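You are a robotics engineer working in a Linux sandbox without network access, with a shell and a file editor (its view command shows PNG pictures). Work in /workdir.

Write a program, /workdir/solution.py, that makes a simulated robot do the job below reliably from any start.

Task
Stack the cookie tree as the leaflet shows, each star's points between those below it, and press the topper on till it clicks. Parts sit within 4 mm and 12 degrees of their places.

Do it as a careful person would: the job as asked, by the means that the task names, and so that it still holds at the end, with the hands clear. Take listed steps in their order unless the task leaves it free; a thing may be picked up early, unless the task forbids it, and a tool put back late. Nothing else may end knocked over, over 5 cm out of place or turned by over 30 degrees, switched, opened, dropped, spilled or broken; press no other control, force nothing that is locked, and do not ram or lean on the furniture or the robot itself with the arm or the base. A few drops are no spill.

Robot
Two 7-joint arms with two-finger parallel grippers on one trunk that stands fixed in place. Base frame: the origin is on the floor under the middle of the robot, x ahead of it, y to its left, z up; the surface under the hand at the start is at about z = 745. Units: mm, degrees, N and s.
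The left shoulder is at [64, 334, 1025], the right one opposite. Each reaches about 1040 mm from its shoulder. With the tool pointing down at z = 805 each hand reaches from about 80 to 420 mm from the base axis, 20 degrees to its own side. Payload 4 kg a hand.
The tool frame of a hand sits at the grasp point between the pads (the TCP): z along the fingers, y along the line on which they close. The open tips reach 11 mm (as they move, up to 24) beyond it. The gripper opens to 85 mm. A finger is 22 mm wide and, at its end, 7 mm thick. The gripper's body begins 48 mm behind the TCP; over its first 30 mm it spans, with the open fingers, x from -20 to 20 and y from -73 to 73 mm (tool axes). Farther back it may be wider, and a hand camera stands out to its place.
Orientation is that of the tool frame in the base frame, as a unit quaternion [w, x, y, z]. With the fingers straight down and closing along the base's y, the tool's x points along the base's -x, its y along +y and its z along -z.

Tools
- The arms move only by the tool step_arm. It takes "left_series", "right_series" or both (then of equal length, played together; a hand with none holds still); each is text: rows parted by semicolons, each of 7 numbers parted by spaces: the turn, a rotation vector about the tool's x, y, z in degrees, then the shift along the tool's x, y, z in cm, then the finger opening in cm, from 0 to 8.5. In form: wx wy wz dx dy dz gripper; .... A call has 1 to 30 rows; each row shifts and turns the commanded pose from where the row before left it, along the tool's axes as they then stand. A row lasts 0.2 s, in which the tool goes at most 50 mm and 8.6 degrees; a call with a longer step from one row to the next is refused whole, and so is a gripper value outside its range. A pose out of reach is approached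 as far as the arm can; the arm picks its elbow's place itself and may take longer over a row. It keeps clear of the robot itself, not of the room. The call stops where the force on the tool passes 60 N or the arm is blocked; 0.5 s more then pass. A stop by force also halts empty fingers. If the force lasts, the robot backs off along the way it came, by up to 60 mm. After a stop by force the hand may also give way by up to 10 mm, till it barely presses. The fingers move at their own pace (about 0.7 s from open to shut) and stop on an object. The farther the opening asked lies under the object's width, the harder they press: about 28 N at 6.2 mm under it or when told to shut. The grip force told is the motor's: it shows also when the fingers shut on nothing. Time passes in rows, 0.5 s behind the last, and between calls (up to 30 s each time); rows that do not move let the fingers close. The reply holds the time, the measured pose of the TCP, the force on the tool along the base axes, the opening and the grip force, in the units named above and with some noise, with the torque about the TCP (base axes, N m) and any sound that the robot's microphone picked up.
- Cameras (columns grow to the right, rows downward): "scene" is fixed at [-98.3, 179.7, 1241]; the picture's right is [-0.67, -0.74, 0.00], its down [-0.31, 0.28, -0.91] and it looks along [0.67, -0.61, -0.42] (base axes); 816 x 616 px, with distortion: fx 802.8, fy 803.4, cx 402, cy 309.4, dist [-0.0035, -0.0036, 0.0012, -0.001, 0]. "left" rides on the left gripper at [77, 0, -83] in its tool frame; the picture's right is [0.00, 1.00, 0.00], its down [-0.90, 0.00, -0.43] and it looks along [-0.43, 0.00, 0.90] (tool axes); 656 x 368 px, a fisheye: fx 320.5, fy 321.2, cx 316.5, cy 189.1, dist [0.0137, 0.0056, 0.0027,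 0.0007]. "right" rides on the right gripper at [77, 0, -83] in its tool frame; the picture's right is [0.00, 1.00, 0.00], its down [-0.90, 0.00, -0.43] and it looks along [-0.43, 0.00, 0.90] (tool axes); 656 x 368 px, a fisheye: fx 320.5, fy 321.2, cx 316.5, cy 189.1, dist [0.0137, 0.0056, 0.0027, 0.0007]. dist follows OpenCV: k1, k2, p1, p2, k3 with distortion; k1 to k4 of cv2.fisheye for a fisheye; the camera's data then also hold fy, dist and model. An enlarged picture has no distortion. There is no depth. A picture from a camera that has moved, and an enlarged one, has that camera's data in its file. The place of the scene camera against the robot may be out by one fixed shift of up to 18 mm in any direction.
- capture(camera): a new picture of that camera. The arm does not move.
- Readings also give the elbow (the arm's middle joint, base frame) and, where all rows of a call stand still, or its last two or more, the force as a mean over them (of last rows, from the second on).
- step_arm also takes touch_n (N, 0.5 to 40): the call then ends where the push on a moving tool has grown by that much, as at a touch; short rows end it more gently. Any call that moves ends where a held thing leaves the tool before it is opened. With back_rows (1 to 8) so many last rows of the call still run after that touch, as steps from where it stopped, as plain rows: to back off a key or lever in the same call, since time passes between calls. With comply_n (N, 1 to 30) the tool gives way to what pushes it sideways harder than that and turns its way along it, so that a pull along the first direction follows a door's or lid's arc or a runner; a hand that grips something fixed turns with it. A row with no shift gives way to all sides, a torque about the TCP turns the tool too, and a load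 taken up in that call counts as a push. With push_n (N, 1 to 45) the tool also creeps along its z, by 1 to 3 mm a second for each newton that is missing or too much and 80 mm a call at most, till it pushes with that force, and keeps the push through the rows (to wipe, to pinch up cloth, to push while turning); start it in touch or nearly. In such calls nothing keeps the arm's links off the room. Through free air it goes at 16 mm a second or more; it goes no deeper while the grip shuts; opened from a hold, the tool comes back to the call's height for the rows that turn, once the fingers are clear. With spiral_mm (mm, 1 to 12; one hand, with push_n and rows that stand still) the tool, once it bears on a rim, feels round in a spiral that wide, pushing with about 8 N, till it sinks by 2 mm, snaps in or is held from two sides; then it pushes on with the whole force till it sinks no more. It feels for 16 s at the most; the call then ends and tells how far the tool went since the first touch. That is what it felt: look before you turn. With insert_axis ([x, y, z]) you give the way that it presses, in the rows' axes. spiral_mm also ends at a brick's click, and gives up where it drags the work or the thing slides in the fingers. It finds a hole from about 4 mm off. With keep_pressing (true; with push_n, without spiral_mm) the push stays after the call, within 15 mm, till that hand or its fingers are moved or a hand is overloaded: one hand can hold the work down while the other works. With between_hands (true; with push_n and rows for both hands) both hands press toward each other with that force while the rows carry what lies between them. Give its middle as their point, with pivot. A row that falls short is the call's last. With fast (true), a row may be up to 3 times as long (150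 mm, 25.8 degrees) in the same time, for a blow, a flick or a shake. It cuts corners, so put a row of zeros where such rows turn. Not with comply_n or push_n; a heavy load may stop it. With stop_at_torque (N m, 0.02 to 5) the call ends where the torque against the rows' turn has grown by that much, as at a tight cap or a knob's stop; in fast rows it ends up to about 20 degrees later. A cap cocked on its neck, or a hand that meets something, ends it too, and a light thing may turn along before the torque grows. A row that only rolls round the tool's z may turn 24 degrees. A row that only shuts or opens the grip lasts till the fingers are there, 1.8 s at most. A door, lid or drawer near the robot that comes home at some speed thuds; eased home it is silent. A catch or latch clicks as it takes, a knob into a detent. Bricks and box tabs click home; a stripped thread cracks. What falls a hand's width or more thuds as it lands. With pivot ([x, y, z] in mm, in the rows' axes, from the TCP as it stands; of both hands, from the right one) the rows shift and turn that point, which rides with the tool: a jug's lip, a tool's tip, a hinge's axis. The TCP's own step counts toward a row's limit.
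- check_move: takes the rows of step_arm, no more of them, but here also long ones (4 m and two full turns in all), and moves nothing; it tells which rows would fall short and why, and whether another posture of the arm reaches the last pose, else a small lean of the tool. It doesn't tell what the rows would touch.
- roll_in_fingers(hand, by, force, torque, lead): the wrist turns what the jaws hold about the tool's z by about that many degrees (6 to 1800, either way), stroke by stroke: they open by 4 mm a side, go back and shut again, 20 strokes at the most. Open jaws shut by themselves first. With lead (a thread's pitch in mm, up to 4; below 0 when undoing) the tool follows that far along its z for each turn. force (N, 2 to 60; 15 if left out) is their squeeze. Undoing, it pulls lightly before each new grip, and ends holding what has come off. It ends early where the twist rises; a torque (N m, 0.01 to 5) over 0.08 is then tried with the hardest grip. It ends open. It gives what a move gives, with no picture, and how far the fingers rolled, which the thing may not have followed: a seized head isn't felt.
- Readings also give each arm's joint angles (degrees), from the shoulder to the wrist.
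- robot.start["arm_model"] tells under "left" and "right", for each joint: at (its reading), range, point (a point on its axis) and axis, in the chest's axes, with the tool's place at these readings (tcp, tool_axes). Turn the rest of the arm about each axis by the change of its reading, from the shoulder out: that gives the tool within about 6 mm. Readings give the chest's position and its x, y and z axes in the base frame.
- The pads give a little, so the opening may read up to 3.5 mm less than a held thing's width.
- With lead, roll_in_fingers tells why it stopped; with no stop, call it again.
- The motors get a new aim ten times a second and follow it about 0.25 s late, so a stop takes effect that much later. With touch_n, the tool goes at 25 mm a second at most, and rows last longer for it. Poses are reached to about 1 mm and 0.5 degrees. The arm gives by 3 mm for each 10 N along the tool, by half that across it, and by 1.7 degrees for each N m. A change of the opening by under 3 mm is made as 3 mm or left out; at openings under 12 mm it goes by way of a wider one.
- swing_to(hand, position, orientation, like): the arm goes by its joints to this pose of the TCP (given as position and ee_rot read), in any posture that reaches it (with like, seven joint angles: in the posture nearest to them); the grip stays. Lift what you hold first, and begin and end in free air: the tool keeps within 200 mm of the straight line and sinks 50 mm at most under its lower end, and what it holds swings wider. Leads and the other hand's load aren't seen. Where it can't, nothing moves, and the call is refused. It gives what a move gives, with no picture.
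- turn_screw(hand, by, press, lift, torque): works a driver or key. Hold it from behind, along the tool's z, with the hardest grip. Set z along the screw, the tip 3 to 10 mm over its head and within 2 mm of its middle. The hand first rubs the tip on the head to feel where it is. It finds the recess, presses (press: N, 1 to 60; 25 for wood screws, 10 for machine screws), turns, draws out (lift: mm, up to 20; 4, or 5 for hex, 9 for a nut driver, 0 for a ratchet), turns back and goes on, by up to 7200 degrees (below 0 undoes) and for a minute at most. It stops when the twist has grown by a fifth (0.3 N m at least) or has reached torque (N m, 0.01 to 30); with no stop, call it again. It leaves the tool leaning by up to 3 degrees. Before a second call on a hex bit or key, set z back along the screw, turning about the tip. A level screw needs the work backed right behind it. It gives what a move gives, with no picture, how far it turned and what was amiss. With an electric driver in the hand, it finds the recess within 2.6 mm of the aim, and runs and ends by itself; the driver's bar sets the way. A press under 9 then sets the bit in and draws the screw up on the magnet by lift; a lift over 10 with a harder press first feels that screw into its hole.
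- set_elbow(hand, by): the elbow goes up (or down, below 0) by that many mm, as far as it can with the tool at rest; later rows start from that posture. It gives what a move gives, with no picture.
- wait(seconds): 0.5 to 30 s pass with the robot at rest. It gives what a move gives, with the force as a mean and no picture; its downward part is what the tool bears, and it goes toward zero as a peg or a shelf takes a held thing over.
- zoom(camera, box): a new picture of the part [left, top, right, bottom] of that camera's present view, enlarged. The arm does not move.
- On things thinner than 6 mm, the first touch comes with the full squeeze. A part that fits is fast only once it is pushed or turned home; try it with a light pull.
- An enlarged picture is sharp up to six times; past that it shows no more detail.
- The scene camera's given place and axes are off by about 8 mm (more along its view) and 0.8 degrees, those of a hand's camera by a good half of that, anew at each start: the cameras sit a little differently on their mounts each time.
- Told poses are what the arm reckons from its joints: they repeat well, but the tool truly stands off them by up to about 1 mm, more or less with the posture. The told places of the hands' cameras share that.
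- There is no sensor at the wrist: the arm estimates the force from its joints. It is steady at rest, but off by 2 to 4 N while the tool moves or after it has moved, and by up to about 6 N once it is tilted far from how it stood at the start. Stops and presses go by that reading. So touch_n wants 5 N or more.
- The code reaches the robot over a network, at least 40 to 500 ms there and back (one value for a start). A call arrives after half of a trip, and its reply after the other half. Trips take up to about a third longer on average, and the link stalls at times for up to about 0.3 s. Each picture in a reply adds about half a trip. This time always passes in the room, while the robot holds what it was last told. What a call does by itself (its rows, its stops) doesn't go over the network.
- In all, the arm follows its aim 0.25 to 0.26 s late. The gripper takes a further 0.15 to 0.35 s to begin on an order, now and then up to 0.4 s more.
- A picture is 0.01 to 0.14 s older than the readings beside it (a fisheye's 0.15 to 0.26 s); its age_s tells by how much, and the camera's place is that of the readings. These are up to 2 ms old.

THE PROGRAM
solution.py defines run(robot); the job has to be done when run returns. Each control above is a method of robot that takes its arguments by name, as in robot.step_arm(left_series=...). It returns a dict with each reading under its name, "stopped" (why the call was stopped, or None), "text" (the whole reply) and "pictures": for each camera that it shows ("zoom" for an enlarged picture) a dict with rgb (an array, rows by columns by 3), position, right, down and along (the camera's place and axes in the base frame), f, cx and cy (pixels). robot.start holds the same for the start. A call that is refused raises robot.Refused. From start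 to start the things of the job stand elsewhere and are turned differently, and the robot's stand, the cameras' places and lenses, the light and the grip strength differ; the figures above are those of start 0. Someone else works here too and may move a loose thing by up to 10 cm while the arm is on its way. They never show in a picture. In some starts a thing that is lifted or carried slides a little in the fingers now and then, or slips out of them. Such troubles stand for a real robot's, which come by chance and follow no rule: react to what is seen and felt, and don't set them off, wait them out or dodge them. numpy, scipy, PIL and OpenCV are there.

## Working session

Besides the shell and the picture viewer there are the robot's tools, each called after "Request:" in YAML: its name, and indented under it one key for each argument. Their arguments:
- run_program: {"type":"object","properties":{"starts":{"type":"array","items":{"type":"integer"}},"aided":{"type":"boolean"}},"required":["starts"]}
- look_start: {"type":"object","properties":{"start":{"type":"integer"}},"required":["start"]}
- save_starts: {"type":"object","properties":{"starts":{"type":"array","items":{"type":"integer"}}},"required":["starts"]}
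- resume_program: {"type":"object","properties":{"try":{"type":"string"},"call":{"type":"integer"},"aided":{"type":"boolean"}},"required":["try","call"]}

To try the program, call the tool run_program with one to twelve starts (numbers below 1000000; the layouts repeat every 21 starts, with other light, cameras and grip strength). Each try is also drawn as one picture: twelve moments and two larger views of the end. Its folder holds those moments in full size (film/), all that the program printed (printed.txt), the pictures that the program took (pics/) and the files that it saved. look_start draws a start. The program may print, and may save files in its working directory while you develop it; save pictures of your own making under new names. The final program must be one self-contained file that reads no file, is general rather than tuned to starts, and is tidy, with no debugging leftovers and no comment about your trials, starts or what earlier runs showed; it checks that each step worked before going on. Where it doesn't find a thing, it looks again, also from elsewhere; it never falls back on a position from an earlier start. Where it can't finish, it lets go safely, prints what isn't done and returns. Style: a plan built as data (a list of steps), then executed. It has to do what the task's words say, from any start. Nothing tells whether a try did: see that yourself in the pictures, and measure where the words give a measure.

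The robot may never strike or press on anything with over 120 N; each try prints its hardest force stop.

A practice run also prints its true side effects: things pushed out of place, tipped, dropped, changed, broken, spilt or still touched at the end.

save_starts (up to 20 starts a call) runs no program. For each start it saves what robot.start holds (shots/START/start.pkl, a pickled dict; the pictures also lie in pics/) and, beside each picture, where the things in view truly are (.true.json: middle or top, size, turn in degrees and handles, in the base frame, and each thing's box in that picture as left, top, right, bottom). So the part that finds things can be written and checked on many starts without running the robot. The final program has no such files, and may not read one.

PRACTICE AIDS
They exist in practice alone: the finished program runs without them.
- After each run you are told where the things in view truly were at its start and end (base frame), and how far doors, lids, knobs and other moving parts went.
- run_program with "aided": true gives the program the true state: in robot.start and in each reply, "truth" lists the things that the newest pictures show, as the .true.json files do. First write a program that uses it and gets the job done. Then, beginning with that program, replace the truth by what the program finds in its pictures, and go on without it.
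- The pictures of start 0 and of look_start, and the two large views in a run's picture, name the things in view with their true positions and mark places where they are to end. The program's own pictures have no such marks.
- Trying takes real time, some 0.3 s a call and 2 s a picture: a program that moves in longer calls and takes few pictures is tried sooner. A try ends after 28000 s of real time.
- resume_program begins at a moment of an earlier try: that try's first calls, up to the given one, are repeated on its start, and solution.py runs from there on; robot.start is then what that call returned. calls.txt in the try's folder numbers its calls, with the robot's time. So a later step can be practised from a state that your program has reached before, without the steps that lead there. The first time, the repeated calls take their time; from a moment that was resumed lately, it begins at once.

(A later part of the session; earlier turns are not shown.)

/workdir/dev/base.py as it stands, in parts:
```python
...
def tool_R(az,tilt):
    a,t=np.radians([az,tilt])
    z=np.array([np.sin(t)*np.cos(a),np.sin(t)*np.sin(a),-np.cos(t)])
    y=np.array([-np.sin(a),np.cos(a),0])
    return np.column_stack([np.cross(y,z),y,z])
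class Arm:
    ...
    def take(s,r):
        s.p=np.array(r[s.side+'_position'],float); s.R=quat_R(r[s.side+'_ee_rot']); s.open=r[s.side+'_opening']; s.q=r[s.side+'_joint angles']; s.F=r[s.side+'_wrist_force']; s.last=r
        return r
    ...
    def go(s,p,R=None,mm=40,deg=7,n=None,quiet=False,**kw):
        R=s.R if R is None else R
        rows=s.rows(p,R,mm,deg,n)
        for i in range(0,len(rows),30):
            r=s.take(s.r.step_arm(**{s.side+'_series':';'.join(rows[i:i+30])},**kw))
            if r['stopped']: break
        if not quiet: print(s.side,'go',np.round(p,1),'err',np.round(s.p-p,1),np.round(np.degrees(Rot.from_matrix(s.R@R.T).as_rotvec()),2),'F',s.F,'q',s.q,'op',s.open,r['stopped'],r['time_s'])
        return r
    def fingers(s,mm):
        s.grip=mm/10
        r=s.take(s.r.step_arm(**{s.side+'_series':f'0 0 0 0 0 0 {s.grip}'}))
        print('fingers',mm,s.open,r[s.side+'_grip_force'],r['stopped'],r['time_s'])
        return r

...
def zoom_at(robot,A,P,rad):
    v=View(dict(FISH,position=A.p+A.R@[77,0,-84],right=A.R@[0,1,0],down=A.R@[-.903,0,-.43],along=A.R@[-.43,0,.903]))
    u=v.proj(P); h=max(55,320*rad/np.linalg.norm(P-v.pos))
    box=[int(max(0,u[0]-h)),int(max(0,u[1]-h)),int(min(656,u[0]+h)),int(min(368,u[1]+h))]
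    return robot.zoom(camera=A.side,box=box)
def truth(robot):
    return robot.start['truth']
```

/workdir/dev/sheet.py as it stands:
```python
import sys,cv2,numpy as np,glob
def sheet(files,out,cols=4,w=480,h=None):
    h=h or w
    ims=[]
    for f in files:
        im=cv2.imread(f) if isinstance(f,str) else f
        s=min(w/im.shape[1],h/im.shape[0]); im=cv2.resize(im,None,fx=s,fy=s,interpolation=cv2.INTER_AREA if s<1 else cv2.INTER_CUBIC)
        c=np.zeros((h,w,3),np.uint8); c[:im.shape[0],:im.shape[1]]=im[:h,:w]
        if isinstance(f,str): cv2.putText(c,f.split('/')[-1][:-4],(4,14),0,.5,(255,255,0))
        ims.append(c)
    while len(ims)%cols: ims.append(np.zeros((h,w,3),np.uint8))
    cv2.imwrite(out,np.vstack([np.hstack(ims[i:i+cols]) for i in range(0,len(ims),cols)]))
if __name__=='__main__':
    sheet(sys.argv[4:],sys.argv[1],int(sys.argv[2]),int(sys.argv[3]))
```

Request:
run_program:
  starts: [1,5,9,14,17]
  aided: true

```text
start 1: the program ran to its end; ended at 24 s after 20 calls; force stops 0; side effects: none; picture: runs/008_start1/film.png
truly, at the start (base frame, mm): marble cookie stand middle [506.0, -446.0, 832.0], turned -177.0 degrees; giant star cookie middle [572.0, -190.0, 766.0], turned -90.0 degrees; ring mint middle [647.0, -392.0, 751.0], turned 50.0 degrees; large star cookie middle [525.0, -727.0, 766.0], turned -66.0 degrees; ring mint middle [663.0, -336.0, 758.0], turned -2.0 degrees; broad star cookie middle [694.0, -245.0, 766.0], turned -64.0 degrees; ring mint middle [488.0, -13.0, 751.0], turned 111.0 degrees; medium star cookie middle [635.0, -650.0, 766.0], turned -40.0 degrees; ring mint middle [541.0, -619.0, 761.0], turned -126.0 degrees; small star cookie middle [687.0, -130.0, 766.0], turned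 -38.0 degrees; ring mint middle [712.0, -376.0, 751.0], turned 131.0 degrees; tiny star cookie middle [649.0, -764.0, 766.0], turned -14.0 degrees; ring mint middle [720.0, -463.0, 751.0], turned 69.0 degrees; gold sugar topper middle [495.0, -864.0, 781.0], turned 50.0 degrees; dark cooling board middle [578.0, -712.0, 753.0], turned -79.0 degrees; pale cooling board middle [627.0, -195.0, 753.0], turned -90.0 degrees
truly, at the end (base frame, mm): marble cookie stand middle [506.0, -446.0, 832.0], turned -177.0 degrees; giant star cookie middle [572.0, -190.0, 766.0], turned -90.0 degrees; ring mint middle [647.0, -392.0, 751.0], turned 50.0 degrees; large star cookie middle [525.0, -727.0, 766.0], turned -66.0 degrees; ring mint middle [663.0, -336.0, 758.0], turned -2.0 degrees; broad star cookie middle [694.0, -245.0, 766.0], turned -64.0 degrees; ring mint middle [488.0, -13.0, 751.0], turned 111.0 degrees; medium star cookie middle [635.0, -650.0, 766.0], turned -40.0 degrees; ring mint middle [541.0, -619.0, 761.0], turned -126.0 degrees; small star cookie middle [687.0, -130.0, 766.0], turned -38.0 degrees; ring mint middle [712.0, -376.0, 751.0], turned 131.0 degrees; tiny star cookie middle [649.0, -764.0, 766.0], turned -14.0 degrees; ring mint middle [720.0, -463.0, 751.0], turned 69.0 degrees; gold sugar topper middle [495.0, -864.0, 781.0], turned 50.0 degrees; dark cooling board middle [578.0, -712.0, 753.0], turned -79.0 degrees
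right go [ 370 -790 1020] err [ 0.2 -0.2 -0.3] [0.34 0.   0.  ] F [0.3, 0.6, 0.1] q [-41.7, 36.9, 29.8, 62.4, -17.5, 85.0, -112.1] op 85.2 None 6.6
right go [ 580 -760 1040] err [ 0.3  0.  -0.4] [-0.34  0.05 -0.05] F [-0.6, -0.9, 0.6] q [-36.2, 44.1, 24.5, 46.6, -31.0, 81.1, -125.4] op 85.2 None 9.4
right go [ 610 -450 1040] err [-1.   0.6  0.5] [-0.12 -0.36 -0.06] F [0.3, -0.3, 1.4] q [-1.7, 25.8, 22.7, 77.6, -19.0, 66.0, -142.9] op 85.2 None 12.5
right go [ 590 -110 1040] err [-0.7 -0.4  0.7] [-0.38  0.3   0.06] F [0.3, 0.8, 0.1] q [29.4, 26.8, 14.7, 74.9, -12.0, 65.5, -158.3] op 85.2 None 15.8
right go [ 380 -120 1020] err [-0.7 -0.4  0.4] [ 0.66 -0.33  0.16] F [0.1, -0.7, 0.6] q [39.5, 11.3, 8.2, 98.8, -2.1, 69.5, -160.6] op 85.2 None 18.7
right go [ 370 -450 1020] err [0.3 0.9 0.5] [-0.25  0.45 -0.07] F [-0.1, 1.2, 0.1] q [8.7, 5.6, 32.8, 106.4, -2.8, 69.3, -150.2] op 85.2 None 22.8

start 5: the program ran to its end; ended at 24 s after 20 calls; force stops 0; side effects: none; picture: runs/008_start5/film.png
truly, at the start (base frame, mm): marble cookie stand middle [623.0, -434.0, 832.0], turned -91.0 degrees; giant star cookie middle [532.0, -173.0, 766.0], turned -101.0 degrees; ring mint middle [375.0, -451.0, 751.0], turned 179.0 degrees; large star cookie middle [558.0, -686.0, 766.0], turned -77.0 degrees; ring mint middle [515.0, -490.0, 751.0], turned -6.0 degrees; broad star cookie middle [641.0, -250.0, 766.0], turned -75.0 degrees; ring mint middle [509.0, -29.0, 758.0], turned -17.0 degrees; medium star cookie middle [680.0, -631.0, 766.0], turned -51.0 degrees; ring mint middle [555.0, -565.0, 761.0], turned -149.0 degrees; small star cookie middle [656.0, -135.0, 766.0], turned -49.0 degrees; ring mint middle [754.0, -861.0, 751.0], turned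 -118.0 degrees; tiny star cookie middle [673.0, -746.0, 766.0], turned -25.0 degrees; ring mint middle [442.0, -831.0, 751.0], turned -110.0 degrees; gold sugar topper middle [518.0, -796.0, 781.0], turned -90.0 degrees; dark cooling board middle [613.0, -681.0, 753.0], turned -90.0 degrees; pale cooling board middle [585.0, -188.0, 753.0], turned -101.0 degrees
truly, at the end (base frame, mm): marble cookie stand middle [623.0, -434.0, 832.0], turned -91.0 degrees; giant star cookie middle [532.0, -173.0, 766.0], turned -101.0 degrees; ring mint middle [375.0, -451.0, 751.0], turned 179.0 degrees; large star cookie middle [558.0, -686.0, 766.0], turned -77.0 degrees; ring mint middle [515.0, -490.0, 751.0], turned -6.0 degrees; broad star cookie middle [641.0, -250.0, 766.0], turned -75.0 degrees; ring mint middle [509.0, -29.0, 758.0], turned -17.0 degrees; medium star cookie middle [680.0, -631.0, 766.0], turned -51.0 degrees; ring mint middle [555.0, -565.0, 761.0], turned -149.0 degrees; small star cookie middle [656.0, -135.0, 766.0], turned -49.0 degrees; ring mint middle [754.0, -861.0, 751.0], turned -118.0 degrees; tiny star cookie middle [673.0, -746.0, 766.0], turned -25.0 degrees; ring mint middle [442.0, -831.0, 751.0], turned -110.0 degrees; gold sugar topper middle [518.0, -796.0, 781.0], turned -90.0 degrees; dark cooling board middle [613.0, -681.0, 753.0], turned -90.0 degrees; pale cooling board middle [585.0, -188.0, 753.0], turned -101.0 degrees
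right go [ 370 -790 1020] err [ 0.  -0.2 -0.5] [ 0.23 -0.11  0.  ] F [0.8, 0.2, 0.8] q [-47.2, 35.7, 18.3, 62.3, -10.8, 83.7, -116.6] op 85.1 None 7.0
right go [ 580 -760 1040] err [ 0.8  0.  -0.3] [-0.32  0.28 -0.17] F [1.1, -1.0, -0.3] q [-40.8, 43.5, 12.0, 45.9, -21.5, 79.5, -129.8] op 85.1 None 9.7
right go [ 610 -450 1040] err [-2.2  0.   1. ] [ 0.09 -0.1  -0.04] F [2.7, -2.4, 1.8] q [-10.4, 25.3, 9.1, 76.9, -12.2, 65.2, -147.8] op 85.1 None 12.9
right go [ 590 -110 1040] err [-1.8 -0.2 -0.1] [-0.27 -0.04  0.08] F [2.5, -4.5, 1.3] q [20.5, 26.3, 0.0, 75.3, -3.9, 63.9, -164.3] op 85.1 None 16.2
right go [ 380 -120 1020] err [ 0.8 -0.7  0.2] [ 0.2  -0.16  0.31] F [0.7, -3.3, 0.7] q [29.6, 11.9, -3.9, 98.0, 0.7, 69.8, -163.4] op 85.1 None 19.1
right go [ 370 -450 1020] err [-0.6  0.1 -0.7] [ 0.22  0.24 -0.19] F [1.6, 1.0, 2.7] q [-1.5, 5.3, 22.1, 106.5, -2.2, 68.9, -150.9] op 85.1 None 22.6

start 9: the program ran to its end; ended at 19 s after 20 calls; force stops 0; side effects: none; picture: runs/008_start9/film.png
truly, at the start (base frame, mm): marble cookie stand middle [563.0, -485.0, 832.0], turned -89.0 degrees; giant star cookie middle [478.0, -217.0, 766.0], turned -72.0 degrees; ring mint middle [390.0, -566.0, 751.0], turned 1.0 degrees; large star cookie middle [572.0, -730.0, 766.0], turned -77.0 degrees; ring mint middle [418.0, -494.0, 751.0], turned -171.0 degrees; broad star cookie middle [611.0, -232.0, 766.0], turned -46.0 degrees; ring mint middle [456.0, -80.0, 758.0], turned -95.0 degrees; medium star cookie middle [694.0, -675.0, 766.0], turned -51.0 degrees; ring mint middle [718.0, -583.0, 757.0], turned -22.0 degrees; small star cookie middle [569.0, -125.0, 766.0], turned -20.0 degrees; ring mint middle [701.0, -453.0, 751.0],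 turned -160.0 degrees; tiny star cookie middle [687.0, -790.0, 766.0], turned -25.0 degrees; ring mint middle [555.0, -936.0, 751.0], turned -84.0 degrees; gold sugar topper middle [532.0, -840.0, 781.0], turned -90.0 degrees; pale cooling board middle [532.0, -205.0, 753.0], turned -72.0 degrees; dark cooling board middle [627.0, -725.0, 753.0], turned -90.0 degrees
truly, at the end (base frame, mm): marble cookie stand middle [563.0, -485.0, 832.0], turned -89.0 degrees; giant star cookie middle [478.0, -217.0, 766.0], turned -72.0 degrees; ring mint middle [390.0, -566.0, 751.0], turned 1.0 degrees; large star cookie middle [572.0, -730.0, 766.0], turned -77.0 degrees; ring mint middle [418.0, -494.0, 751.0], turned -171.0 degrees; broad star cookie middle [611.0, -232.0, 766.0], turned -46.0 degrees; ring mint middle [456.0, -80.0, 758.0], turned -95.0 degrees; medium star cookie middle [694.0, -675.0, 766.0], turned -51.0 degrees; ring mint middle [718.0, -583.0, 757.0], turned -22.0 degrees; small star cookie middle [569.0, -125.0, 766.0], turned -20.0 degrees; ring mint middle [701.0, -453.0, 751.0], turned -160.0 degrees; tiny star cookie middle [687.0, -790.0, 766.0], turned -25.0 degrees; ring mint middle [555.0, -936.0, 751.0], turned -84.0 degrees; gold sugar topper middle [532.0, -840.0, 781.0], turned -90.0 degrees; pale cooling board middle [532.0, -205.0, 753.0], turned -72.0 degrees
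right go [ 370 -790 1020] err [0.6 0.4 0.2] [0.34 0.   0.11] F [-0.8, -0.4, -0.3] q [-41.9, 36.7, 29.1, 62.3, -17.1, 85.1, -112.4] op 85.2 None 6.7
right go [ 580 -760 1040] err [-0.1 -0.1 -0.2] [-0.19  0.05 -0.26] F [-1.1, 0.0, 0.2] q [-36.5, 44.1, 23.8, 46.5, -30.6, 81.2, -125.8] op 85.2 None 8.7
right go [ 610 -450 1040] err [-1.3 -0.3 -0.5] [-0.28 -0.02  0.03] F [-0.2, -1.3, 0.5] q [-2.2, 25.9, 21.9, 77.4, -18.4, 66.1, -143.2] op 85.2 None 11.1
right go [ 590 -110 1040] err [-0.3  0.6 -0.4] [-0.07  0.03  0.22] F [-0.8, -1.6, -0.1] q [28.9, 26.7, 13.8, 75.2, -11.7, 64.9, -158.3] op 85.2 None 13.7
right go [ 380 -120 1020] err [-0.7 -0.5  0.7] [ 0.3  -0.37 -0.2 ] F [-0.9, -0.1, 1.1] q [41.1, 11.3, 9.8, 98.7, -2.1, 69.7, -160.9] op 85.2 None 15.7
right go [ 370 -450 1020] err [0.7 0.1 0.7] [-0.02  0.46  0.16] F [0.6, 0.2, 0.5] q [9.8, 5.8, 34.3, 106.2, -3.2, 69.5, -149.2] op 85.2 None 18.4

start 14: the program ran to its end; ended at 26 s after 20 calls; force stops 0; side effects: none; picture: runs/008_start14/film.png
truly, at the start (base frame, mm): marble cookie stand middle [649.0, -472.0, 832.0], turned -174.0 degrees; giant star cookie middle [569.0, -217.0, 766.0], turned -92.0 degrees; ring mint middle [373.0, -371.0, 751.0], turned -92.0 degrees; large star cookie middle [457.0, -758.0, 766.0], turned -82.0 degrees; ring mint middle [733.0, -74.0, 757.0], turned 179.0 degrees; broad star cookie middle [689.0, -276.0, 766.0], turned -66.0 degrees; ring mint middle [569.0, -112.0, 761.0], turned -38.0 degrees; medium star cookie middle [583.0, -714.0, 766.0], turned -56.0 degrees; ring mint middle [486.0, -873.0, 761.0], turned 18.0 degrees; small star cookie middle [686.0, -161.0, 766.0], turned -40.0 degrees; ring mint middle [679.0, -629.0, 751.0],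 turned -178.0 degrees; tiny star cookie middle [567.0, -828.0, 766.0], turned -30.0 degrees; ring mint middle [404.0, -507.0, 751.0], turned 111.0 degrees; gold sugar topper middle [408.0, -865.0, 781.0], turned -95.0 degrees; pale cooling board middle [624.0, -224.0, 753.0], turned -92.0 degrees
truly, at the end (base frame, mm): marble cookie stand middle [649.0, -472.0, 832.0], turned -174.0 degrees; giant star cookie middle [569.0, -217.0, 766.0], turned -92.0 degrees; ring mint middle [373.0, -371.0, 751.0], turned -92.0 degrees; large star cookie middle [457.0, -758.0, 766.0], turned -82.0 degrees; ring mint middle [733.0, -74.0, 757.0], turned 179.0 degrees; broad star cookie middle [689.0, -276.0, 766.0], turned -66.0 degrees; ring mint middle [569.0, -112.0, 761.0], turned -38.0 degrees; medium star cookie middle [583.0, -714.0, 766.0], turned -56.0 degrees; ring mint middle [486.0, -873.0, 761.0], turned 18.0 degrees; small star cookie middle [686.0, -161.0, 766.0], turned -40.0 degrees; ring mint middle [679.0, -629.0, 751.0], turned -178.0 degrees; tiny star cookie middle [567.0, -828.0, 766.0], turned -30.0 degrees; ring mint middle [404.0, -507.0, 751.0], turned 111.0 degrees; gold sugar topper middle [408.0, -865.0, 781.0], turned -95.0 degrees; pale cooling board middle [624.0, -224.0, 753.0], turned -92.0 degrees; dark cooling board middle [512.0, -758.0, 753.0], turned -95.0 degrees
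right go [ 370 -790 1020] err [-0.2  0.3  0. ] [ 0.23  0.   -0.11] F [-0.1, 1.0, -1.5] q [-32.7, 40.6, 50.5, 63.1, -30.2, 88.7, -103.9] op 85.2 None 8.4
right go [ 580 -760 1040] err [-0.1  0.2  0. ] [-0.26  0.17  0.19] F [0.6, 0.5, -1.8] q [-30.1, 46.5, 42.7, 46.7, -44.8, 85.7, -119.9] op 85.2 None 11.7
right go [ 610 -450 1040] err [ 0.9 -0.9  0.5] [-0.09 -0.23 -0.41] F [0.0, 0.7, -1.7] q [11.6, 29.9, 46.6, 77.5, -32.4, 70.8, -133.5] op 85.2 None 15.4
right go [ 590 -110 1040] err [-1.5  0.1  0.5] [-0.18 -0.01  0.21] F [0.2, 0.2, -3.3] q [44.3, 29.3, 40.1, 76.1, -26.4, 68.3, -147.7] op 85.2 None 18.5
right go [ 380 -120 1020] err [-0.3  0.7  0.8] [ 0.1   0.05 -0.1 ] F [1.0, 0.1, -2.2] q [63.3, 13.2, 37.7, 98.7, -8.6, 71.1, -153.5] op 85.2 None 21.8
right go [ 370 -450 1020] err [ 1.3  0.  -1.7] [0.33 0.24 0.39] F [1.9, 1.9, -3.2] q [34.2, 8.7, 64.4, 107.1, -8.6, 69.8, -141.6] op 85.2 None 24.9

start 17: the program ran to its end; ended at 20 s after 20 calls; force stops 0; side effects: none; picture: runs/008_start17/film.png
truly, at the start (base frame, mm): marble cookie stand middle [408.0, -392.0, 832.0], turned -178.0 degrees; giant star cookie middle [530.0, -139.0, 766.0], turned -98.0 degrees; ring mint middle [590.0, -444.0, 751.0], turned -7.0 degrees; large star cookie middle [569.0, -658.0, 766.0], turned -77.0 degrees; ring mint middle [598.0, 1.0, 757.0], turned -178.0 degrees; broad star cookie middle [644.0, -210.0, 766.0], turned -72.0 degrees; ring mint middle [768.0, -142.0, 751.0], turned -138.0 degrees; medium star cookie middle [691.0, -604.0, 766.0], turned -51.0 degrees; ring mint middle [638.0, -373.0, 751.0], turned -54.0 degrees; small star cookie middle [653.0, -95.0, 766.0], turned -46.0 degrees; ring mint middle [727.0, -344.0, 751.0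], turned -35.0 degrees; tiny star cookie middle [683.0, -719.0, 766.0], turned -25.0 degrees; ring mint middle [794.0, -737.0, 751.0], turned 124.0 degrees; gold sugar topper middle [528.0, -768.0, 781.0], turned -90.0 degrees; dark cooling board middle [624.0, -654.0, 753.0], turned -90.0 degrees; pale cooling board middle [584.0, -151.0, 753.0], turned -98.0 degrees
truly, at the end (base frame, mm): marble cookie stand middle [408.0, -392.0, 832.0], turned -178.0 degrees; giant star cookie middle [530.0, -139.0, 766.0], turned -98.0 degrees; ring mint middle [590.0, -444.0, 751.0], turned -7.0 degrees; large star cookie middle [569.0, -658.0, 766.0], turned -77.0 degrees; ring mint middle [598.0, 1.0, 757.0], turned -178.0 degrees; broad star cookie middle [644.0, -210.0, 766.0], turned -72.0 degrees; ring mint middle [768.0, -142.0, 751.0], turned -138.0 degrees; medium star cookie middle [691.0, -604.0, 766.0], turned -51.0 degrees; ring mint middle [638.0, -373.0, 751.0], turned -54.0 degrees; small star cookie middle [653.0, -95.0, 766.0], turned -46.0 degrees; ring mint middle [727.0, -344.0, 751.0], turned -35.0 degrees; tiny star cookie middle [683.0, -719.0, 766.0], turned -25.0 degrees; ring mint middle [794.0, -737.0, 751.0], turned 124.0 degrees; gold sugar topper middle [528.0, -768.0, 781.0], turned -90.0 degrees; dark cooling board middle [624.0, -654.0, 753.0], turned -90.0 degrees
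right go [ 370 -790 1020] err [-0.6  0.  -0.7] [ 0.23 -0.11  0.  ] F [1.0, 0.3, 0.9] q [-40.1, 37.2, 33.1, 62.7, -19.5, 85.3, -110.7] op 85.1 None 6.2
right go [ 580 -760 1040] err [ 0.4  0.7 -0.4] [-0.15  0.17  0.21] F [0.0, 0.2, 0.4] q [-35.2, 44.5, 27.4, 46.3, -33.3, 82.1, -124.4] op 85.1 None 8.6
right go [ 610 -450 1040] err [ 1.1 -1.3  0.1] [-0.31 -0.25 -0.44] F [-1.4, -0.9, 0.3] q [1.4, 26.6, 27.9, 77.3, -21.6, 66.7, -141.3] op 85.1 None 11.3
right go [ 590 -110 1040] err [-1.   0.4  0.7] [0.14 0.23 0.  ] F [0.8, 0.0, 0.7] q [30.9, 26.7, 17.2, 75.3, -13.9, 65.4, -157.0] op 85.1 None 14.2
right go [ 380 -120 1020] err [-0.5 -0.7  0.1] [ 0.24 -0.52  0.05] F [1.5, 0.2, 1.4] q [44.0, 11.3, 13.3, 98.9, -2.7, 69.5, -159.9] op 85.1 None 16.6
right go [ 370 -450 1020] err [ 1.9 -0.5  1.3] [-0.13  0.45  0.16] F [-0.4, -0.6, 0.9] q [12.5, 6.0, 37.5, 106.1, -3.5, 69.6, -148.7] op 85.1 None 19.8
```

```bash
cd /workdir; ls runs; d=$(ls -d runs/*start14 | tail -1); ls $d; cat $d/printed.txt; python3 - <<'E'
import sys,glob; sys.path.insert(0,'dev')
from sheet import sheet
d=sorted(glob.glob('runs/*start14'))[-1]
sheet(sorted(glob.glob(d+'/pics/*_right.png'))[1:],'pics/a.png',3,656,368)
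E
```

```text
003_start0
004_start0
005_start0
006_start0
007_start0
008_start1
008_start14
008_start17
008_start5
008_start9
calls.txt
film
film.png
pics
printed.txt
solution.py
truth.pkl
right go [ 370 -790 1020] err [-0.2  0.3  0. ] [ 0.23  0.   -0.11] F [-0.1, 1.0, -1.5] q [-32.7, 40.6, 50.5, 63.1, -30.2, 88.7, -103.9] op 85.2 None 8.4
right go [ 580 -760 1040] err [-0.1  0.2  0. ] [-0.26  0.17  0.19] F [0.6, 0.5, -1.8] q [-30.1, 46.5, 42.7, 46.7, -44.8, 85.7, -119.9] op 85.2 None 11.7
right go [ 610 -450 1040] err [ 0.9 -0.9  0.5] [-0.09 -0.23 -0.41] F [0.0, 0.7, -1.7] q [11.6, 29.9, 46.6, 77.5, -32.4, 70.8, -133.5] op 85.2 None 15.4
right go [ 590 -110 1040] err [-1.5  0.1  0.5] [-0.18 -0.01  0.21] F [0.2, 0.2, -3.3] q [44.3, 29.3, 40.1, 76.1, -26.4, 68.3, -147.7] op 85.2 None 18.5
right go [ 380 -120 1020] err [-0.3  0.7  0.8] [ 0.1   0.05 -0.1 ] F [1.0, 0.1, -2.2] q [63.3, 13.2, 37.7, 98.7, -8.6, 71.1, -153.5] op 85.2 None 21.8
right go [ 370 -450 1020] err [ 1.3  0.  -1.7] [0.33 0.24 0.39] F [1.9, 1.9, -3.2] q [34.2, 8.7, 64.4, 107.1, -8.6, 69.8, -141.6] op 85.2 None 24.9
```

View /workdir/pics/a.png

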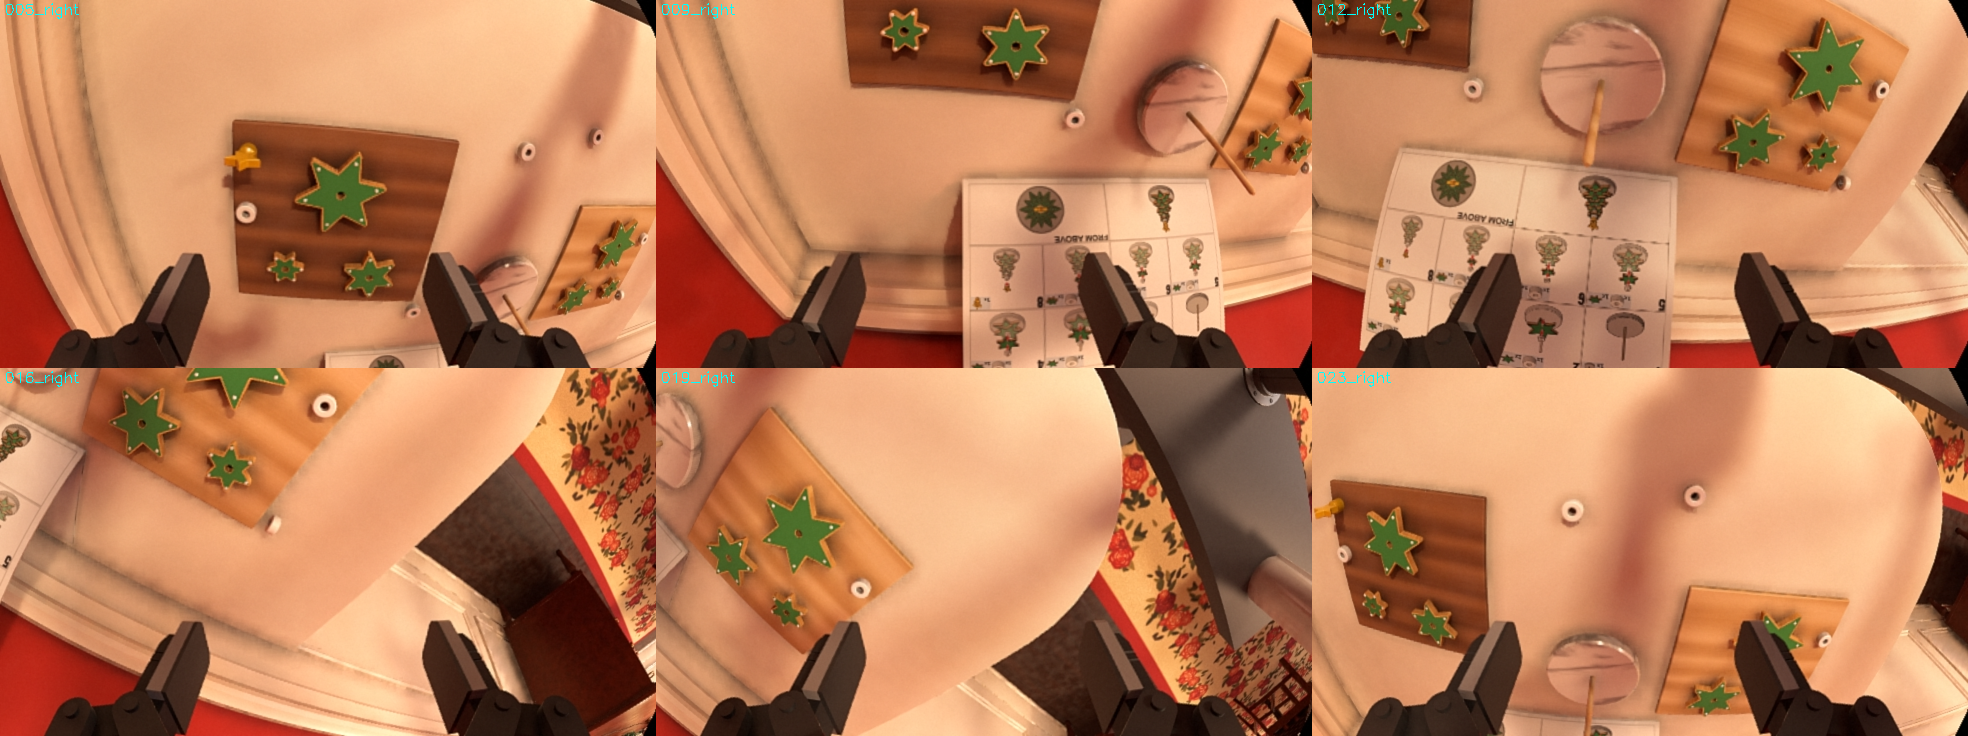

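```bash
cd /workdir; cat > dev/e6.py <<'E'
import sys
def ext(w): return 24-(57.15-np.sqrt(57.15**2-(w/2-5.1)**2))*13/13.9
def run(robot):
    so=sys.stdout; sys.stdout=open('log.txt','w')
    try: run2(robot)
    finally: sys.stdout.close(); sys.stdout=so
def run2(robot):
    L=Arm(robot,'left'); R=Arm(robot,'right')
    L.go([350,300,1150],tool_R(0,0),quiet=True)
    T=truth(robot)
    get=lambda n:[t for t in T if t['name'].startswith(n)]
    D=np.array(get('marble')[0]['centre']); D[2]=919
    mints=sorted(get('ring'),key=lambda t:t['centre'][0])
    up=np.array([0,0,1.])
    def tell(n):
        r=robot.capture(camera='scene'); print('   T',[(t['name'][:5],t['centre'],t['yaw'],t['tilt']) for t in r['truth'] if t['name'][:4] in n])
    def snd(r): print('   S',{k:v for k,v in r.items() if not k.startswith(('left','right','chest','truth','text','pict','time')) and v})
    def pick(bot,az,tilt,width,lead,inset=6,lift=1.5):
        Rt=tool_R(az,tilt); f=np.array([np.cos(np.radians(az)),np.sin(np.radians(az)),0])
        corner=bot-f*(lead+inset)+up*lift
        tcp=corner-Rt@[11,0,ext(width)]
        held=Rt.T@(bot-tcp)
        R.grip=min(85,width+16)/10
        R.go([R.p[0],R.p[1],980],quiet=True)
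        R.go([tcp[0],tcp[1],980],Rt,quiet=True)
        R.go(tcp+up*10,Rt,quiet=True)
        R.go(tcp,Rt,touch_n=6,quiet=True)
        R.fingers(max(0,width-8))
        R.go([tcp[0],tcp[1],980],Rt,quiet=True)
        return held
    def star(n,Rr):
        t=get(n)[0]; c=np.array(t['centre']); c[2]=761
        rad=np.degrees(np.arctan2(c[1]+334,c[0]-64))
        return pick(c,rad+10+(t['yaw']+30-rad-10)%60,20,Rr+2.6,Rr*.866-1)
    def mint(t):
        c=np.array(t['centre']); c[2]-=6
        rad=np.degrees(np.arctan2(c[1]+334,c[0]-64))
        return pick(c,rad+(15 if np.hypot(c[0]-64,c[1]+334)>520 else 60),38,25,0,5)
    def topper():
        t=get('gold')[0]; c=np.array(t['centre']); c[2]=755
        return pick(c,t['yaw']%180,0,10,0,11,24)
    if D[0]==621:
        held=topper(); Rp=tool_R(90,0); at=lambda z:np.array([D[0],D[1],z])-Rp@held
        zoom_at(robot,R,R.p+R.R@held+up*15,30)
        R.go(at(950),Rp); R.go(at(923),Rp); zoom_at(robot,R,D+up*8,30)
        snd(R.go(at(900),Rp,mm=3,touch_n=5)); zoom_at(robot,R,D,30); tell(['gold','marb'])
        for n in (10,16,22,28):
            r=R.take(robot.step_arm(right_series=';'.join([f'0 0 0 0 0 0 {R.grip}']*6),push_n=n)); print(n,(R.p+R.R@held).round(1),R.F,r['stopped']); snd(r); tell(['gold','marb'])
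        zoom_at(robot,R,D,30)
        snd(R.go(R.p+up*3,Rp,mm=1,touch_n=5)); tell(['gold','marb'])
        R.fingers(40); R.go(R.p+up*60,Rp); tell(['gold','marb'])
        R.go([600,-450,1050],tool_R(10,15)); 
        for P in ([800,-545,800],[830,-350,810]): zoom_at(robot,R,np.array(P),60)
    elif D[0]==549:
        for n,Rr,h,xy in (('giant',62.5,200,(400,-100)),('large',55,60,(380,-700)),('broad',47.5,200,(400,-850)),('tiny',26,200,(340,-200))):
            held=star(n,Rr); Rp=tool_R(50,20); R.go(np.array([*xy,980]),Rp,quiet=True); R.go(np.array([*xy,745+h])-Rp@held,Rp,quiet=True); snd(R.fingers(85)); robot.wait(seconds=1.5); tell([n[:4]])
        for t,h,xy in zip([m for m in mints if m['tilt']==0],(200,200,60),((330,-600),(720,-420),(330,-750))):
            held=mint(t); Rp=tool_R(50,38); R.go(np.array([*xy,980]),Rp,quiet=True); R.go(np.array([*xy,745+h])-Rp@held,Rp,quiet=True); snd(R.fingers(45)); robot.wait(seconds=1.5); tell(['ring'])
        held=topper(); Rp=tool_R(50,0); R.go([450,-560,980],Rp,quiet=True); snd(R.fingers(45)); robot.wait(seconds=1.5); tell(['gold'])
    else:
        for held,tilt,seat in ((lambda:star('giant',62.5),20,767),(lambda:mint(mints[1]),38,778)):
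            held=held()
            for off in ((1.5,0),(0,1.5),(-2.2,0),(0,-2.2),(3,0),(0,0)):
                r=robot.capture(camera='scene'); D=np.array([t for t in r['truth'] if 'marble' in t['name']][0]['centre'])
                Rp=tool_R(20,tilt); at=lambda z:np.array([D[0]+off[0],D[1]+off[1],z])-Rp@held
                print('off',off,D)
                R.go(at(950),Rp,quiet=True); R.go(at(923),Rp,quiet=True)
                r=R.go(at(905),Rp,mm=4,touch_n=8); tell(['marb','gian'])
                if not r['stopped']: r=R.go(at(seat+8),Rp,mm=5,touch_n=8); tell(['marb','gian'])
                zoom_at(robot,R,R.p+R.R@held,40)
                if off!=(0,0): R.go(at(950),Rp,mm=10,quiet=True)
            R.fingers(85 if tilt==20 else 40); R.go(R.p-Rp[:,2]*60,Rp,quiet=True)
E
cat dev/base.py dev/e6.py > solution.py
```

```text
(no output)
```

Request:
run_program:
  starts: [0,3,6]
  aided: true

```text
start 0: the program ran to its end; ended at 37 s after 31 calls; force stops 0; side effects: none; picture: runs/009_start0/film.png
truly, at the start (base frame, mm): marble cookie stand middle [621.0, -436.0, 832.0], turned 2.0 degrees; giant star cookie middle [572.0, -190.0, 766.0], turned -90.0 degrees; ring mint middle [514.0, -390.0, 751.0], turned 92.0 degrees; large star cookie middle [572.0, -680.0, 766.0], turned -77.0 degrees; ring mint middle [448.0, -482.0, 751.0], turned 142.0 degrees; broad star cookie middle [694.0, -245.0, 766.0], turned -64.0 degrees; ring mint middle [472.0, -24.0, 751.0], turned 108.0 degrees; medium star cookie middle [694.0, -625.0, 766.0], turned -51.0 degrees; ring mint middle [554.0, -862.0, 751.0], turned -73.0 degrees; small star cookie middle [687.0, -130.0, 766.0], turned -38.0 degrees; ring mint middle [379.0, -664.0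, 751.0], turned 99.0 degrees; tiny star cookie middle [687.0, -740.0, 766.0], turned -25.0 degrees; ring mint middle [798.0, -780.0, 751.0], turned -16.0 degrees; gold sugar topper middle [532.0, -790.0, 781.0], turned -90.0 degrees; pale cooling board middle [627.0, -195.0, 753.0], turned -90.0 degrees
truly, at the end (base frame, mm): marble cookie stand middle [621.0, -436.0, 832.0], turned 2.0 degrees; giant star cookie middle [572.0, -190.0, 766.0], turned -90.0 degrees; ring mint middle [514.0, -390.0, 751.0], turned 92.0 degrees; large star cookie middle [572.0, -680.0, 766.0], turned -77.0 degrees; ring mint middle [448.0, -482.0, 751.0], turned 142.0 degrees; broad star cookie middle [694.0, -245.0, 766.0], turned -64.0 degrees; ring mint middle [472.0, -24.0, 751.0], turned 108.0 degrees; medium star cookie middle [694.0, -625.0, 766.0], turned -51.0 degrees; ring mint middle [554.0, -862.0, 751.0], turned -73.0 degrees; small star cookie middle [687.0, -130.0, 766.0], turned -38.0 degrees; ring mint middle [379.0, -664.0, 751.0], turned 99.0 degrees; tiny star cookie middle [687.0, -740.0, 766.0], turned -25.0 degrees; ring mint middle [798.0, -780.0, 751.0], turned -16.0 degrees; gold sugar topper middle [621.0, -436.0, 932.0], turned -90.0 degrees; cookie tree leaflet middle [878.0, -450.0, 878.0], turned -88.0 degrees; dark cooling board middle [627.0, -675.0, 753.0], turned -90.0 degrees

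start 3: the program ran to its end; ended at 148 s after 88 calls; force stops 0; side effects: st star5 on the floor; picture: runs/009_start3/film.png
truly, at the start (base frame, mm): marble cookie stand middle [549.0, -434.0, 832.0], turned -96.0 degrees; giant star cookie middle [572.0, -190.0, 766.0], turned -90.0 degrees; ring mint middle [396.0, -404.0, 751.0], turned 100.0 degrees; large star cookie middle [572.0, -680.0, 766.0], turned -77.0 degrees; ring mint middle [449.0, -242.0, 751.0], turned -170.0 degrees; broad star cookie middle [694.0, -245.0, 766.0], turned -64.0 degrees; ring mint middle [488.0, -16.0, 751.0], turned -149.0 degrees; medium star cookie middle [694.0, -625.0, 766.0], turned -51.0 degrees; ring mint middle [399.0, -556.0, 751.0], turned 91.0 degrees; small star cookie middle [687.0, -130.0, 766.0], turned -38.0 degrees; ring mint middle [664.0, -503.0, 751.0], turned 7.0 degrees; tiny star cookie middle [687.0, -740.0, 766.0], turned -25.0 degrees; ring mint middle [622.0, -817.0, 757.0], turned -154.0 degrees; gold sugar topper middle [522.0, -785.0, 781.0], turned -172.0 degrees; pale cooling board middle [627.0, -195.0, 753.0], turned -90.0 degrees; dark cooling board middle [627.0, -675.0, 753.0], turned -90.0 degrees
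truly, at the end (base frame, mm): marble cookie stand middle [549.0, -434.0, 832.0], turned -96.0 degrees; giant star cookie middle [384.0, -114.0, 750.0], turned -105.0 degrees; ring mint middle [336.0, -601.0, 751.0], turned 115.0 degrees; large star cookie middle [380.0, -700.0, 750.0], turned -40.0 degrees; ring mint middle [322.0, -728.0, 756.0], turned 143.0 degrees; broad star cookie middle [291.0, -963.0, 750.0], turned -67.0 degrees; ring mint middle [488.0, -16.0, 751.0], turned -149.0 degrees; medium star cookie middle [694.0, -625.0, 766.0], turned -51.0 degrees; ring mint middle [725.0, -353.0, 751.0], turned 148.0 degrees; small star cookie middle [687.0, -130.0, 766.0], turned -38.0 degrees; ring mint middle [664.0, -503.0, 751.0], turned 7.0 degrees; tiny star cookie middle [225.0, 176.0, 10.0], turned 115.0 degrees; ring mint middle [622.0, -817.0, 757.0], turned -154.0 degrees; gold sugar topper middle [449.0, -560.0, 771.0], turned -125.0 degrees; dark cooling board middle [627.0, -675.0, 753.0], turned -90.0 degrees

start 6: the program ran to its end; ended at 152 s after 119 calls; force stops 0; side effects: none; picture: runs/009_start6/film.png
truly, at the start (base frame, mm): marble cookie stand middle [677.0, -444.0, 832.0], turned 176.0 degrees; giant star cookie middle [572.0, -190.0, 766.0], turned -90.0 degrees; ring mint middle [545.0, -392.0, 751.0], turned 115.0 degrees; large star cookie middle [572.0, -680.0, 766.0], turned -77.0 degrees; ring mint middle [389.0, -396.0, 751.0], turned 12.0 degrees; broad star cookie middle [694.0, -245.0, 766.0], turned -64.0 degrees; ring mint middle [732.0, -36.0, 751.0], turned -132.0 degrees; medium star cookie middle [694.0, -625.0, 766.0], turned -51.0 degrees; ring mint middle [533.0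, -860.0, 751.0], turned 78.0 degrees; small star cookie middle [687.0, -130.0, 766.0], turned -38.0 degrees; ring mint middle [452.0, -467.0, 751.0], turned 133.0 degrees; tiny star cookie middle [687.0, -740.0, 766.0], turned -25.0 degrees; ring mint middle [670.0, -829.0, 751.0], turned -50.0 degrees; gold sugar topper middle [532.0, -790.0, 781.0], turned -90.0 degrees; pale cooling board middle [627.0, -195.0, 753.0], turned -90.0 degrees
truly, at the end (base frame, mm): marble cookie stand middle [676.0, -445.0, 832.0], turned 175.0 degrees; giant star cookie middle [641.0, -456.0, 772.0], turned -131.0 degrees; ring mint middle [545.0, -392.0, 751.0], turned 115.0 degrees; large star cookie middle [572.0, -680.0, 766.0], turned -77.0 degrees; ring mint middle [389.0, -396.0, 751.0], turned 12.0 degrees; broad star cookie middle [694.0, -245.0, 766.0], turned -64.0 degrees; ring mint middle [732.0, -36.0, 751.0], turned -132.0 degrees; medium star cookie middle [694.0, -625.0, 766.0], turned -51.0 degrees; ring mint middle [533.0, -860.0, 751.0], turned 78.0 degrees; small star cookie middle [687.0, -130.0, 766.0], turned -38.0 degrees; ring mint middle [675.0, -445.0, 784.0], turned 114.0 degrees; tiny star cookie middle [687.0, -740.0, 766.0], turned -25.0 degrees; ring mint middle [670.0, -829.0, 751.0], turned -50.0 degrees; gold sugar topper middle [532.0, -790.0, 781.0], turned -90.0 degrees; cookie tree leaflet middle [876.0, -435.0, 878.0], turned -90.0 degrees; dark cooling board middle [627.0, -675.0, 753.0], turned -90.0 degrees
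```

```bash
cd /workdir; for s in 0 3 6; do echo "#### $s"; sed 's/ q \[[^]]*\]//; s/right go //; s/\.0,/,/g; s/\.0]/]/g; s/ \[[ 0-9.-]*\] F/ F/' runs/009_start$s/log.txt | cut -c1-230 | grep -v "^fingers"; done
```

```text
#### 0
[ 621. -436.  998.] err [-0.2 -1.   0.2] F [1.1, -0.2, -0.4] op 9.9 None 17.1
[ 621. -436.  971.] err [ 0.4  0.1 -0.6] F [1.1, -1.1, -0.9] op 9.9 None 18.1
[ 621. -436.  948.] err [-0.1  0.8  6.2] F [0.2, -0.6, 1.3] op 9.9 stopped in row 8 (right hand): the force on the tool changed by as much as was asked; the commanded pose now lies on the row's line, as far along as the tool got 2
   S {'stopped': "stopped in row 8 (right hand): the force on the tool changed by as much as was asked; the commanded pose now lies on the row's line, as far along as the tool got", 'stopped in row 8 (right hand)': "the force on t
   T [('marbl', [621, -436, 832], 2, 0), ('gold ', [621, -436, 934], -90, 1)]
10 [ 620.8 -435.4  905.9] [-2.1, -0.1, 10.4] None
   S {}
   T [('marbl', [621, -436, 832], 2, 0), ('gold ', [621, -436, 934], -90, 0)]
16 [ 621.  -435.5  905.8] [-3.6, 0.1, 16.1] None
   S {}
   T [('marbl', [621, -436, 832], 2, 0), ('gold ', [621, -436, 933], -90, 0)]
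22 [ 620.5 -435.7  904.7] [-6.1, -0.3, 21] None
   S {'heard': 'snap'}
   T [('marbl', [621, -436, 832], 2, 0), ('gold ', [621, -436, 932], -90, 0)]
28 [ 620.8 -435.8  904.6] [-8.5, -0.4, 27.9] None
   S {}
   T [('marbl', [621, -436, 832], 2, 0), ('gold ', [621, -436, 932], -90, 0)]
[ 620.5 -435.5  955.6] err [ 0.1 -0.1 -3.1] F [1.2, -0.5, 0.3] op 9.9 stopped in row 2 (right hand): the force on the tool changed by as much as was asked; the commanded pose now lies on the row's line, as far along as the tool go
   S {'stopped': "stopped in row 2 (right hand): the force on the tool changed by as much as was asked; the commanded pose now lies on the row's line, as far along as the tool got", 'stopped in row 2 (right hand)': "the force on t
   T [('marbl', [621, -436, 832], 2, 0), ('gold ', [621, -436, 932], -90, 0)]
[ 620.6 -435.6 1012.5] err [0.6 0.1 0.2] F [-0.3, -0.2, -0.9] op 40.3 None 33.1
   T [('marbl', [621, -436, 832], 2, 0), ('gold ', [621, -436, 932], -90, 0)]
[ 600 -450 1050] err [-0.4 -0.2 -0.3] F [0.6, 0.2, -0.9] op 40.3 None 36.4
#### 3
   S {}
   T [('giant', [384, -114, 750], -105, 0)]
   S {}
   T [('large', [380, -700, 750], -40, 0)]
   S {'heard': 'thud'}
   T [('broad', [291, -963, 750], -67, 180)]
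   S {'heard': 'thud'}
   T [('tiny ', [225, 176, 10], 115, 180)]
   S {'heard': 'thud'}
   T [('ring ', [336, -601, 751], 115, 0), ('ring ', [449, -242, 751], -170, 0), ('ring ', [488, -16, 751], -149, 0), ('ring ', [399, -556, 751], 91, 0), ('ring ', [664, -503, 751], 7, 0), ('ring ', [622, -817, 757], -154, 37)]
   S {'heard': 'thud'}
   T [('ring ', [336, -601, 751], 115, 0), ('ring ', [449, -242, 751], -170, 0), ('ring ', [488, -16, 751], -149, 0), ('ring ', [725, -353, 751], 148, 0), ('ring ', [664, -503, 751], 7, 0), ('ring ', [622, -817, 757], -154, 37)]
   S {}
   T [('ring ', [336, -601, 751], 115, 0), ('ring ', [322, -728, 756], 143, 34), ('ring ', [488, -16, 751], -149, 0), ('ring ', [725, -353, 751], 148, 0), ('ring ', [664, -503, 751], 7, 0), ('ring ', [622, -817, 757], -154, 37)]
   S {'heard': 'thud'}
   T [('gold ', [449, -560, 771], -125, 0)]
#### 6
off (1.5, 0) [ 677. -444.  832.]
[ 627.1 -462.7  926.6] err [-0.5 -0.9  1.3] F [-3.8, 2.2, 2.2] op 63.4 None 20.0
   T [('marbl', [677, -444, 832], 176, 0), ('giant', [677, -444, 922], -127, 11)]
[ 627.1 -462.7  796.6] err [  2.4   0.3 109.3] F [-0.5, -0.3, 2.2] op 62.6 stopped in row 8 (right hand): the force on the tool changed by as much as was asked; the commanded pose now lies on the row's line, as far along as the to
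   T [('marbl', [677, -444, 832], 176, 0), ('giant', [676, -445, 916], -124, 29)]
off (0, 1.5) [ 677. -444.  832.]
[ 625.6 -461.2  926.6] err [ 0.  -0.2 -0.4] F [-3.5, 0.2, 0.9] op 62.6 None 28.0
   T [('marbl', [677, -444, 832], 176, 0), ('giant', [672, -443, 934], -124, 27)]
[ 625.6 -461.2  796.6] err [  3.1   0.6 107.5] F [-2.2, 1.1, 1.9] op 62.6 stopped in row 7 (right hand): the force on the tool changed by as much as was asked; the commanded pose now lies on the row's line, as far along as the too
   T [('marbl', [677, -444, 832], 176, 0), ('giant', [669, -445, 923], -120, 42)]
off (-2.2, 0) [ 677. -444.  832.]
[ 623.4 -462.7  926.6] err [-0.1 -0.3  0.4] F [-1.5, 1.7, 1.5] op 62.6 None 36.1
   T [('marbl', [677, -444, 832], 176, 0), ('giant', [664, -447, 946], -120, 41)]
[ 623.4 -462.7  796.6] err [-0.7 -1.1  0.4] F [-2.2, -0.4, 1.3] op 62.6 None 42.3
   T [('marbl', [677, -444, 832], 176, 0), ('giant', [652, -452, 827], -109, 58)]
off (0, -2.2) [ 677. -444.  832.]
[ 625.6 -464.9  926.6] err [ 0.4 -0.7  0.3] F [0.1, 1.6, 1.2] op 62.6 None 50.5
   T [('marbl', [677, -444, 832], 176, 0), ('giant', [655, -453, 956], -108, 58)]
[ 625.6 -464.9  796.6] err [ 0.3 -0.6  0.7] F [0.1, 2.3, 2.8] op 62.6 None 56.7
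   T [('marbl', [677, -444, 832], 176, 0), ('giant', [654, -453, 828], -107, 60)]
off (3, 0) [ 677. -444.  832.]
[ 628.6 -462.7  926.6] err [ 0.2 -0.2 -0.6] F [-0.1, -1.1, 0.5] op 62.6 None 64.8
   T [('marbl', [677, -444, 832], 176, 0), ('giant', [657, -451, 956], -108, 59)]
[ 628.6 -462.7  796.6] err [ 0.1  0.1 -0.7] F [0.6, 0.4, 2.5] op 62.6 None 70.8
   T [('marbl', [677, -444, 832], 176, 0), ('giant', [654, -452, 828], -103, 63)]
off (0, 0) [ 677. -444.  832.]
[ 625.6 -462.7  926.6] err [ 0.2  0.2 -0.1] F [-2.3, 1.1, 1] op 62.6 None 78.8
   T [('marbl', [677, -444, 832], 176, 0), ('giant', [651, -451, 958], -104, 63)]
[ 625.6 -462.7  796.6] err [ 0.6 -0.5  0.3] F [-2.1, -0.7, 1.1] op 62.6 None 84.8
   T [('marbl', [677, -444, 832], 176, 0), ('giant', [651, -452, 829], -104, 63)]
off (1.5, 0) [ 677. -444.  832.]
[ 668.3 -447.7  931.8] err [-0.9  0.4  0.9] F [-4.9, 0.7, 3.1] op 25.2 None 101.5
   T [('marbl', [677, -444, 832], 176, 0), ('giant', [654, -452, 817], -108, 60)]
[ 668.3 -447.7  812.8] err [-0.8  0.6 70.9] F [-4, 1.4, 3.3] op 25.2 stopped in row 12 (right hand): the force on the tool changed by as much as was asked; the commanded pose now lies on the row's line, as far along as the tool go
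   T [('marbl', [678, -444, 832], 176, 0), ('giant', [655, -453, 817], -110, 60)]
off (0, 1.5) [ 678. -444.  832.]
[ 667.8 -446.2  931.8] err [-0.7  0.   0.1] F [-3.6, -0.9, 1.9] op 25.2 None 111.2
   T [('marbl', [678, -444, 832], 176, 0), ('giant', [655, -453, 817], -110, 60)]
[ 667.8 -446.2  812.8] err [-0.5  0.1 70.3] F [-1.8, -2.2, 1.7] op 25.2 stopped in row 12 (right hand): the force on the tool changed by as much as was asked; the commanded pose now lies on the row's line, as far along as the tool
   T [('marbl', [678, -444, 832], 176, 0), ('giant', [655, -453, 817], -110, 60)]
off (-2.2, 0) [ 678. -444.  832.]
[ 665.6 -447.7  931.8] err [ 0.4  1.  -0.5] F [-1.4, -0.5, 1.6] op 25.2 None 120.8
   T [('marbl', [678, -444, 832], 176, 0), ('giant', [655, -453, 817], -110, 60)]
[ 665.6 -447.7  812.8] err [-0.5  0.7 13.6] F [3.3, 1, -1.4] op 25.2 stopped in row 22 (right hand): the force on the tool changed by as much as was asked; the commanded pose now lies on the row's line, as far along as the tool go
   T [('marbl', [677, -444, 832], 176, 0), ('giant', [642, -456, 772], -131, 0)]
off (0, -2.2) [ 676. -445.  832.]
[ 665.8 -450.9  931.8] err [ 0.1  0.5 14. ] F [-0.4, 0.3, 2.7] op 25.2 stopped in row 4 (right hand): the force on the tool changed by as much as was asked; the commanded pose now lies on the row's line, as far along as the tool g
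   T [('marbl', [676, -445, 832], 175, 0), ('giant', [641, -456, 772], -131, 0)]
off (3, 0) [ 676. -445.  832.]
[ 668.8 -448.7  931.8] err [ 0.3 -0.2 13.7] F [-0.9, -0.3, 3.5] op 25.2 stopped in row 4 (right hand): the force on the tool changed by as much as was asked; the commanded pose now lies on the row's line, as far along as the tool 
   T [('marbl', [676, -445, 832], 175, 0), ('giant', [641, -456, 772], -131, 0)]
off (0, 0) [ 676. -445.  832.]
[ 665.8 -448.7  931.8] err [-0.   0.8 -1.7] F [-2, 1.1, 2.6] op 25.2 None 143.9
   T [('marbl', [676, -445, 832], 175, 0), ('giant', [641, -456, 772], -131, 0)]
[ 665.8 -448.7  812.8] err [-0.7  1.1  1.5] F [-0.7, 0.2, 0.5] op 25.2 None 149.6
   T [('marbl', [676, -445, 832], 175, 0), ('giant', [641, -456, 772], -131, 0)]
```

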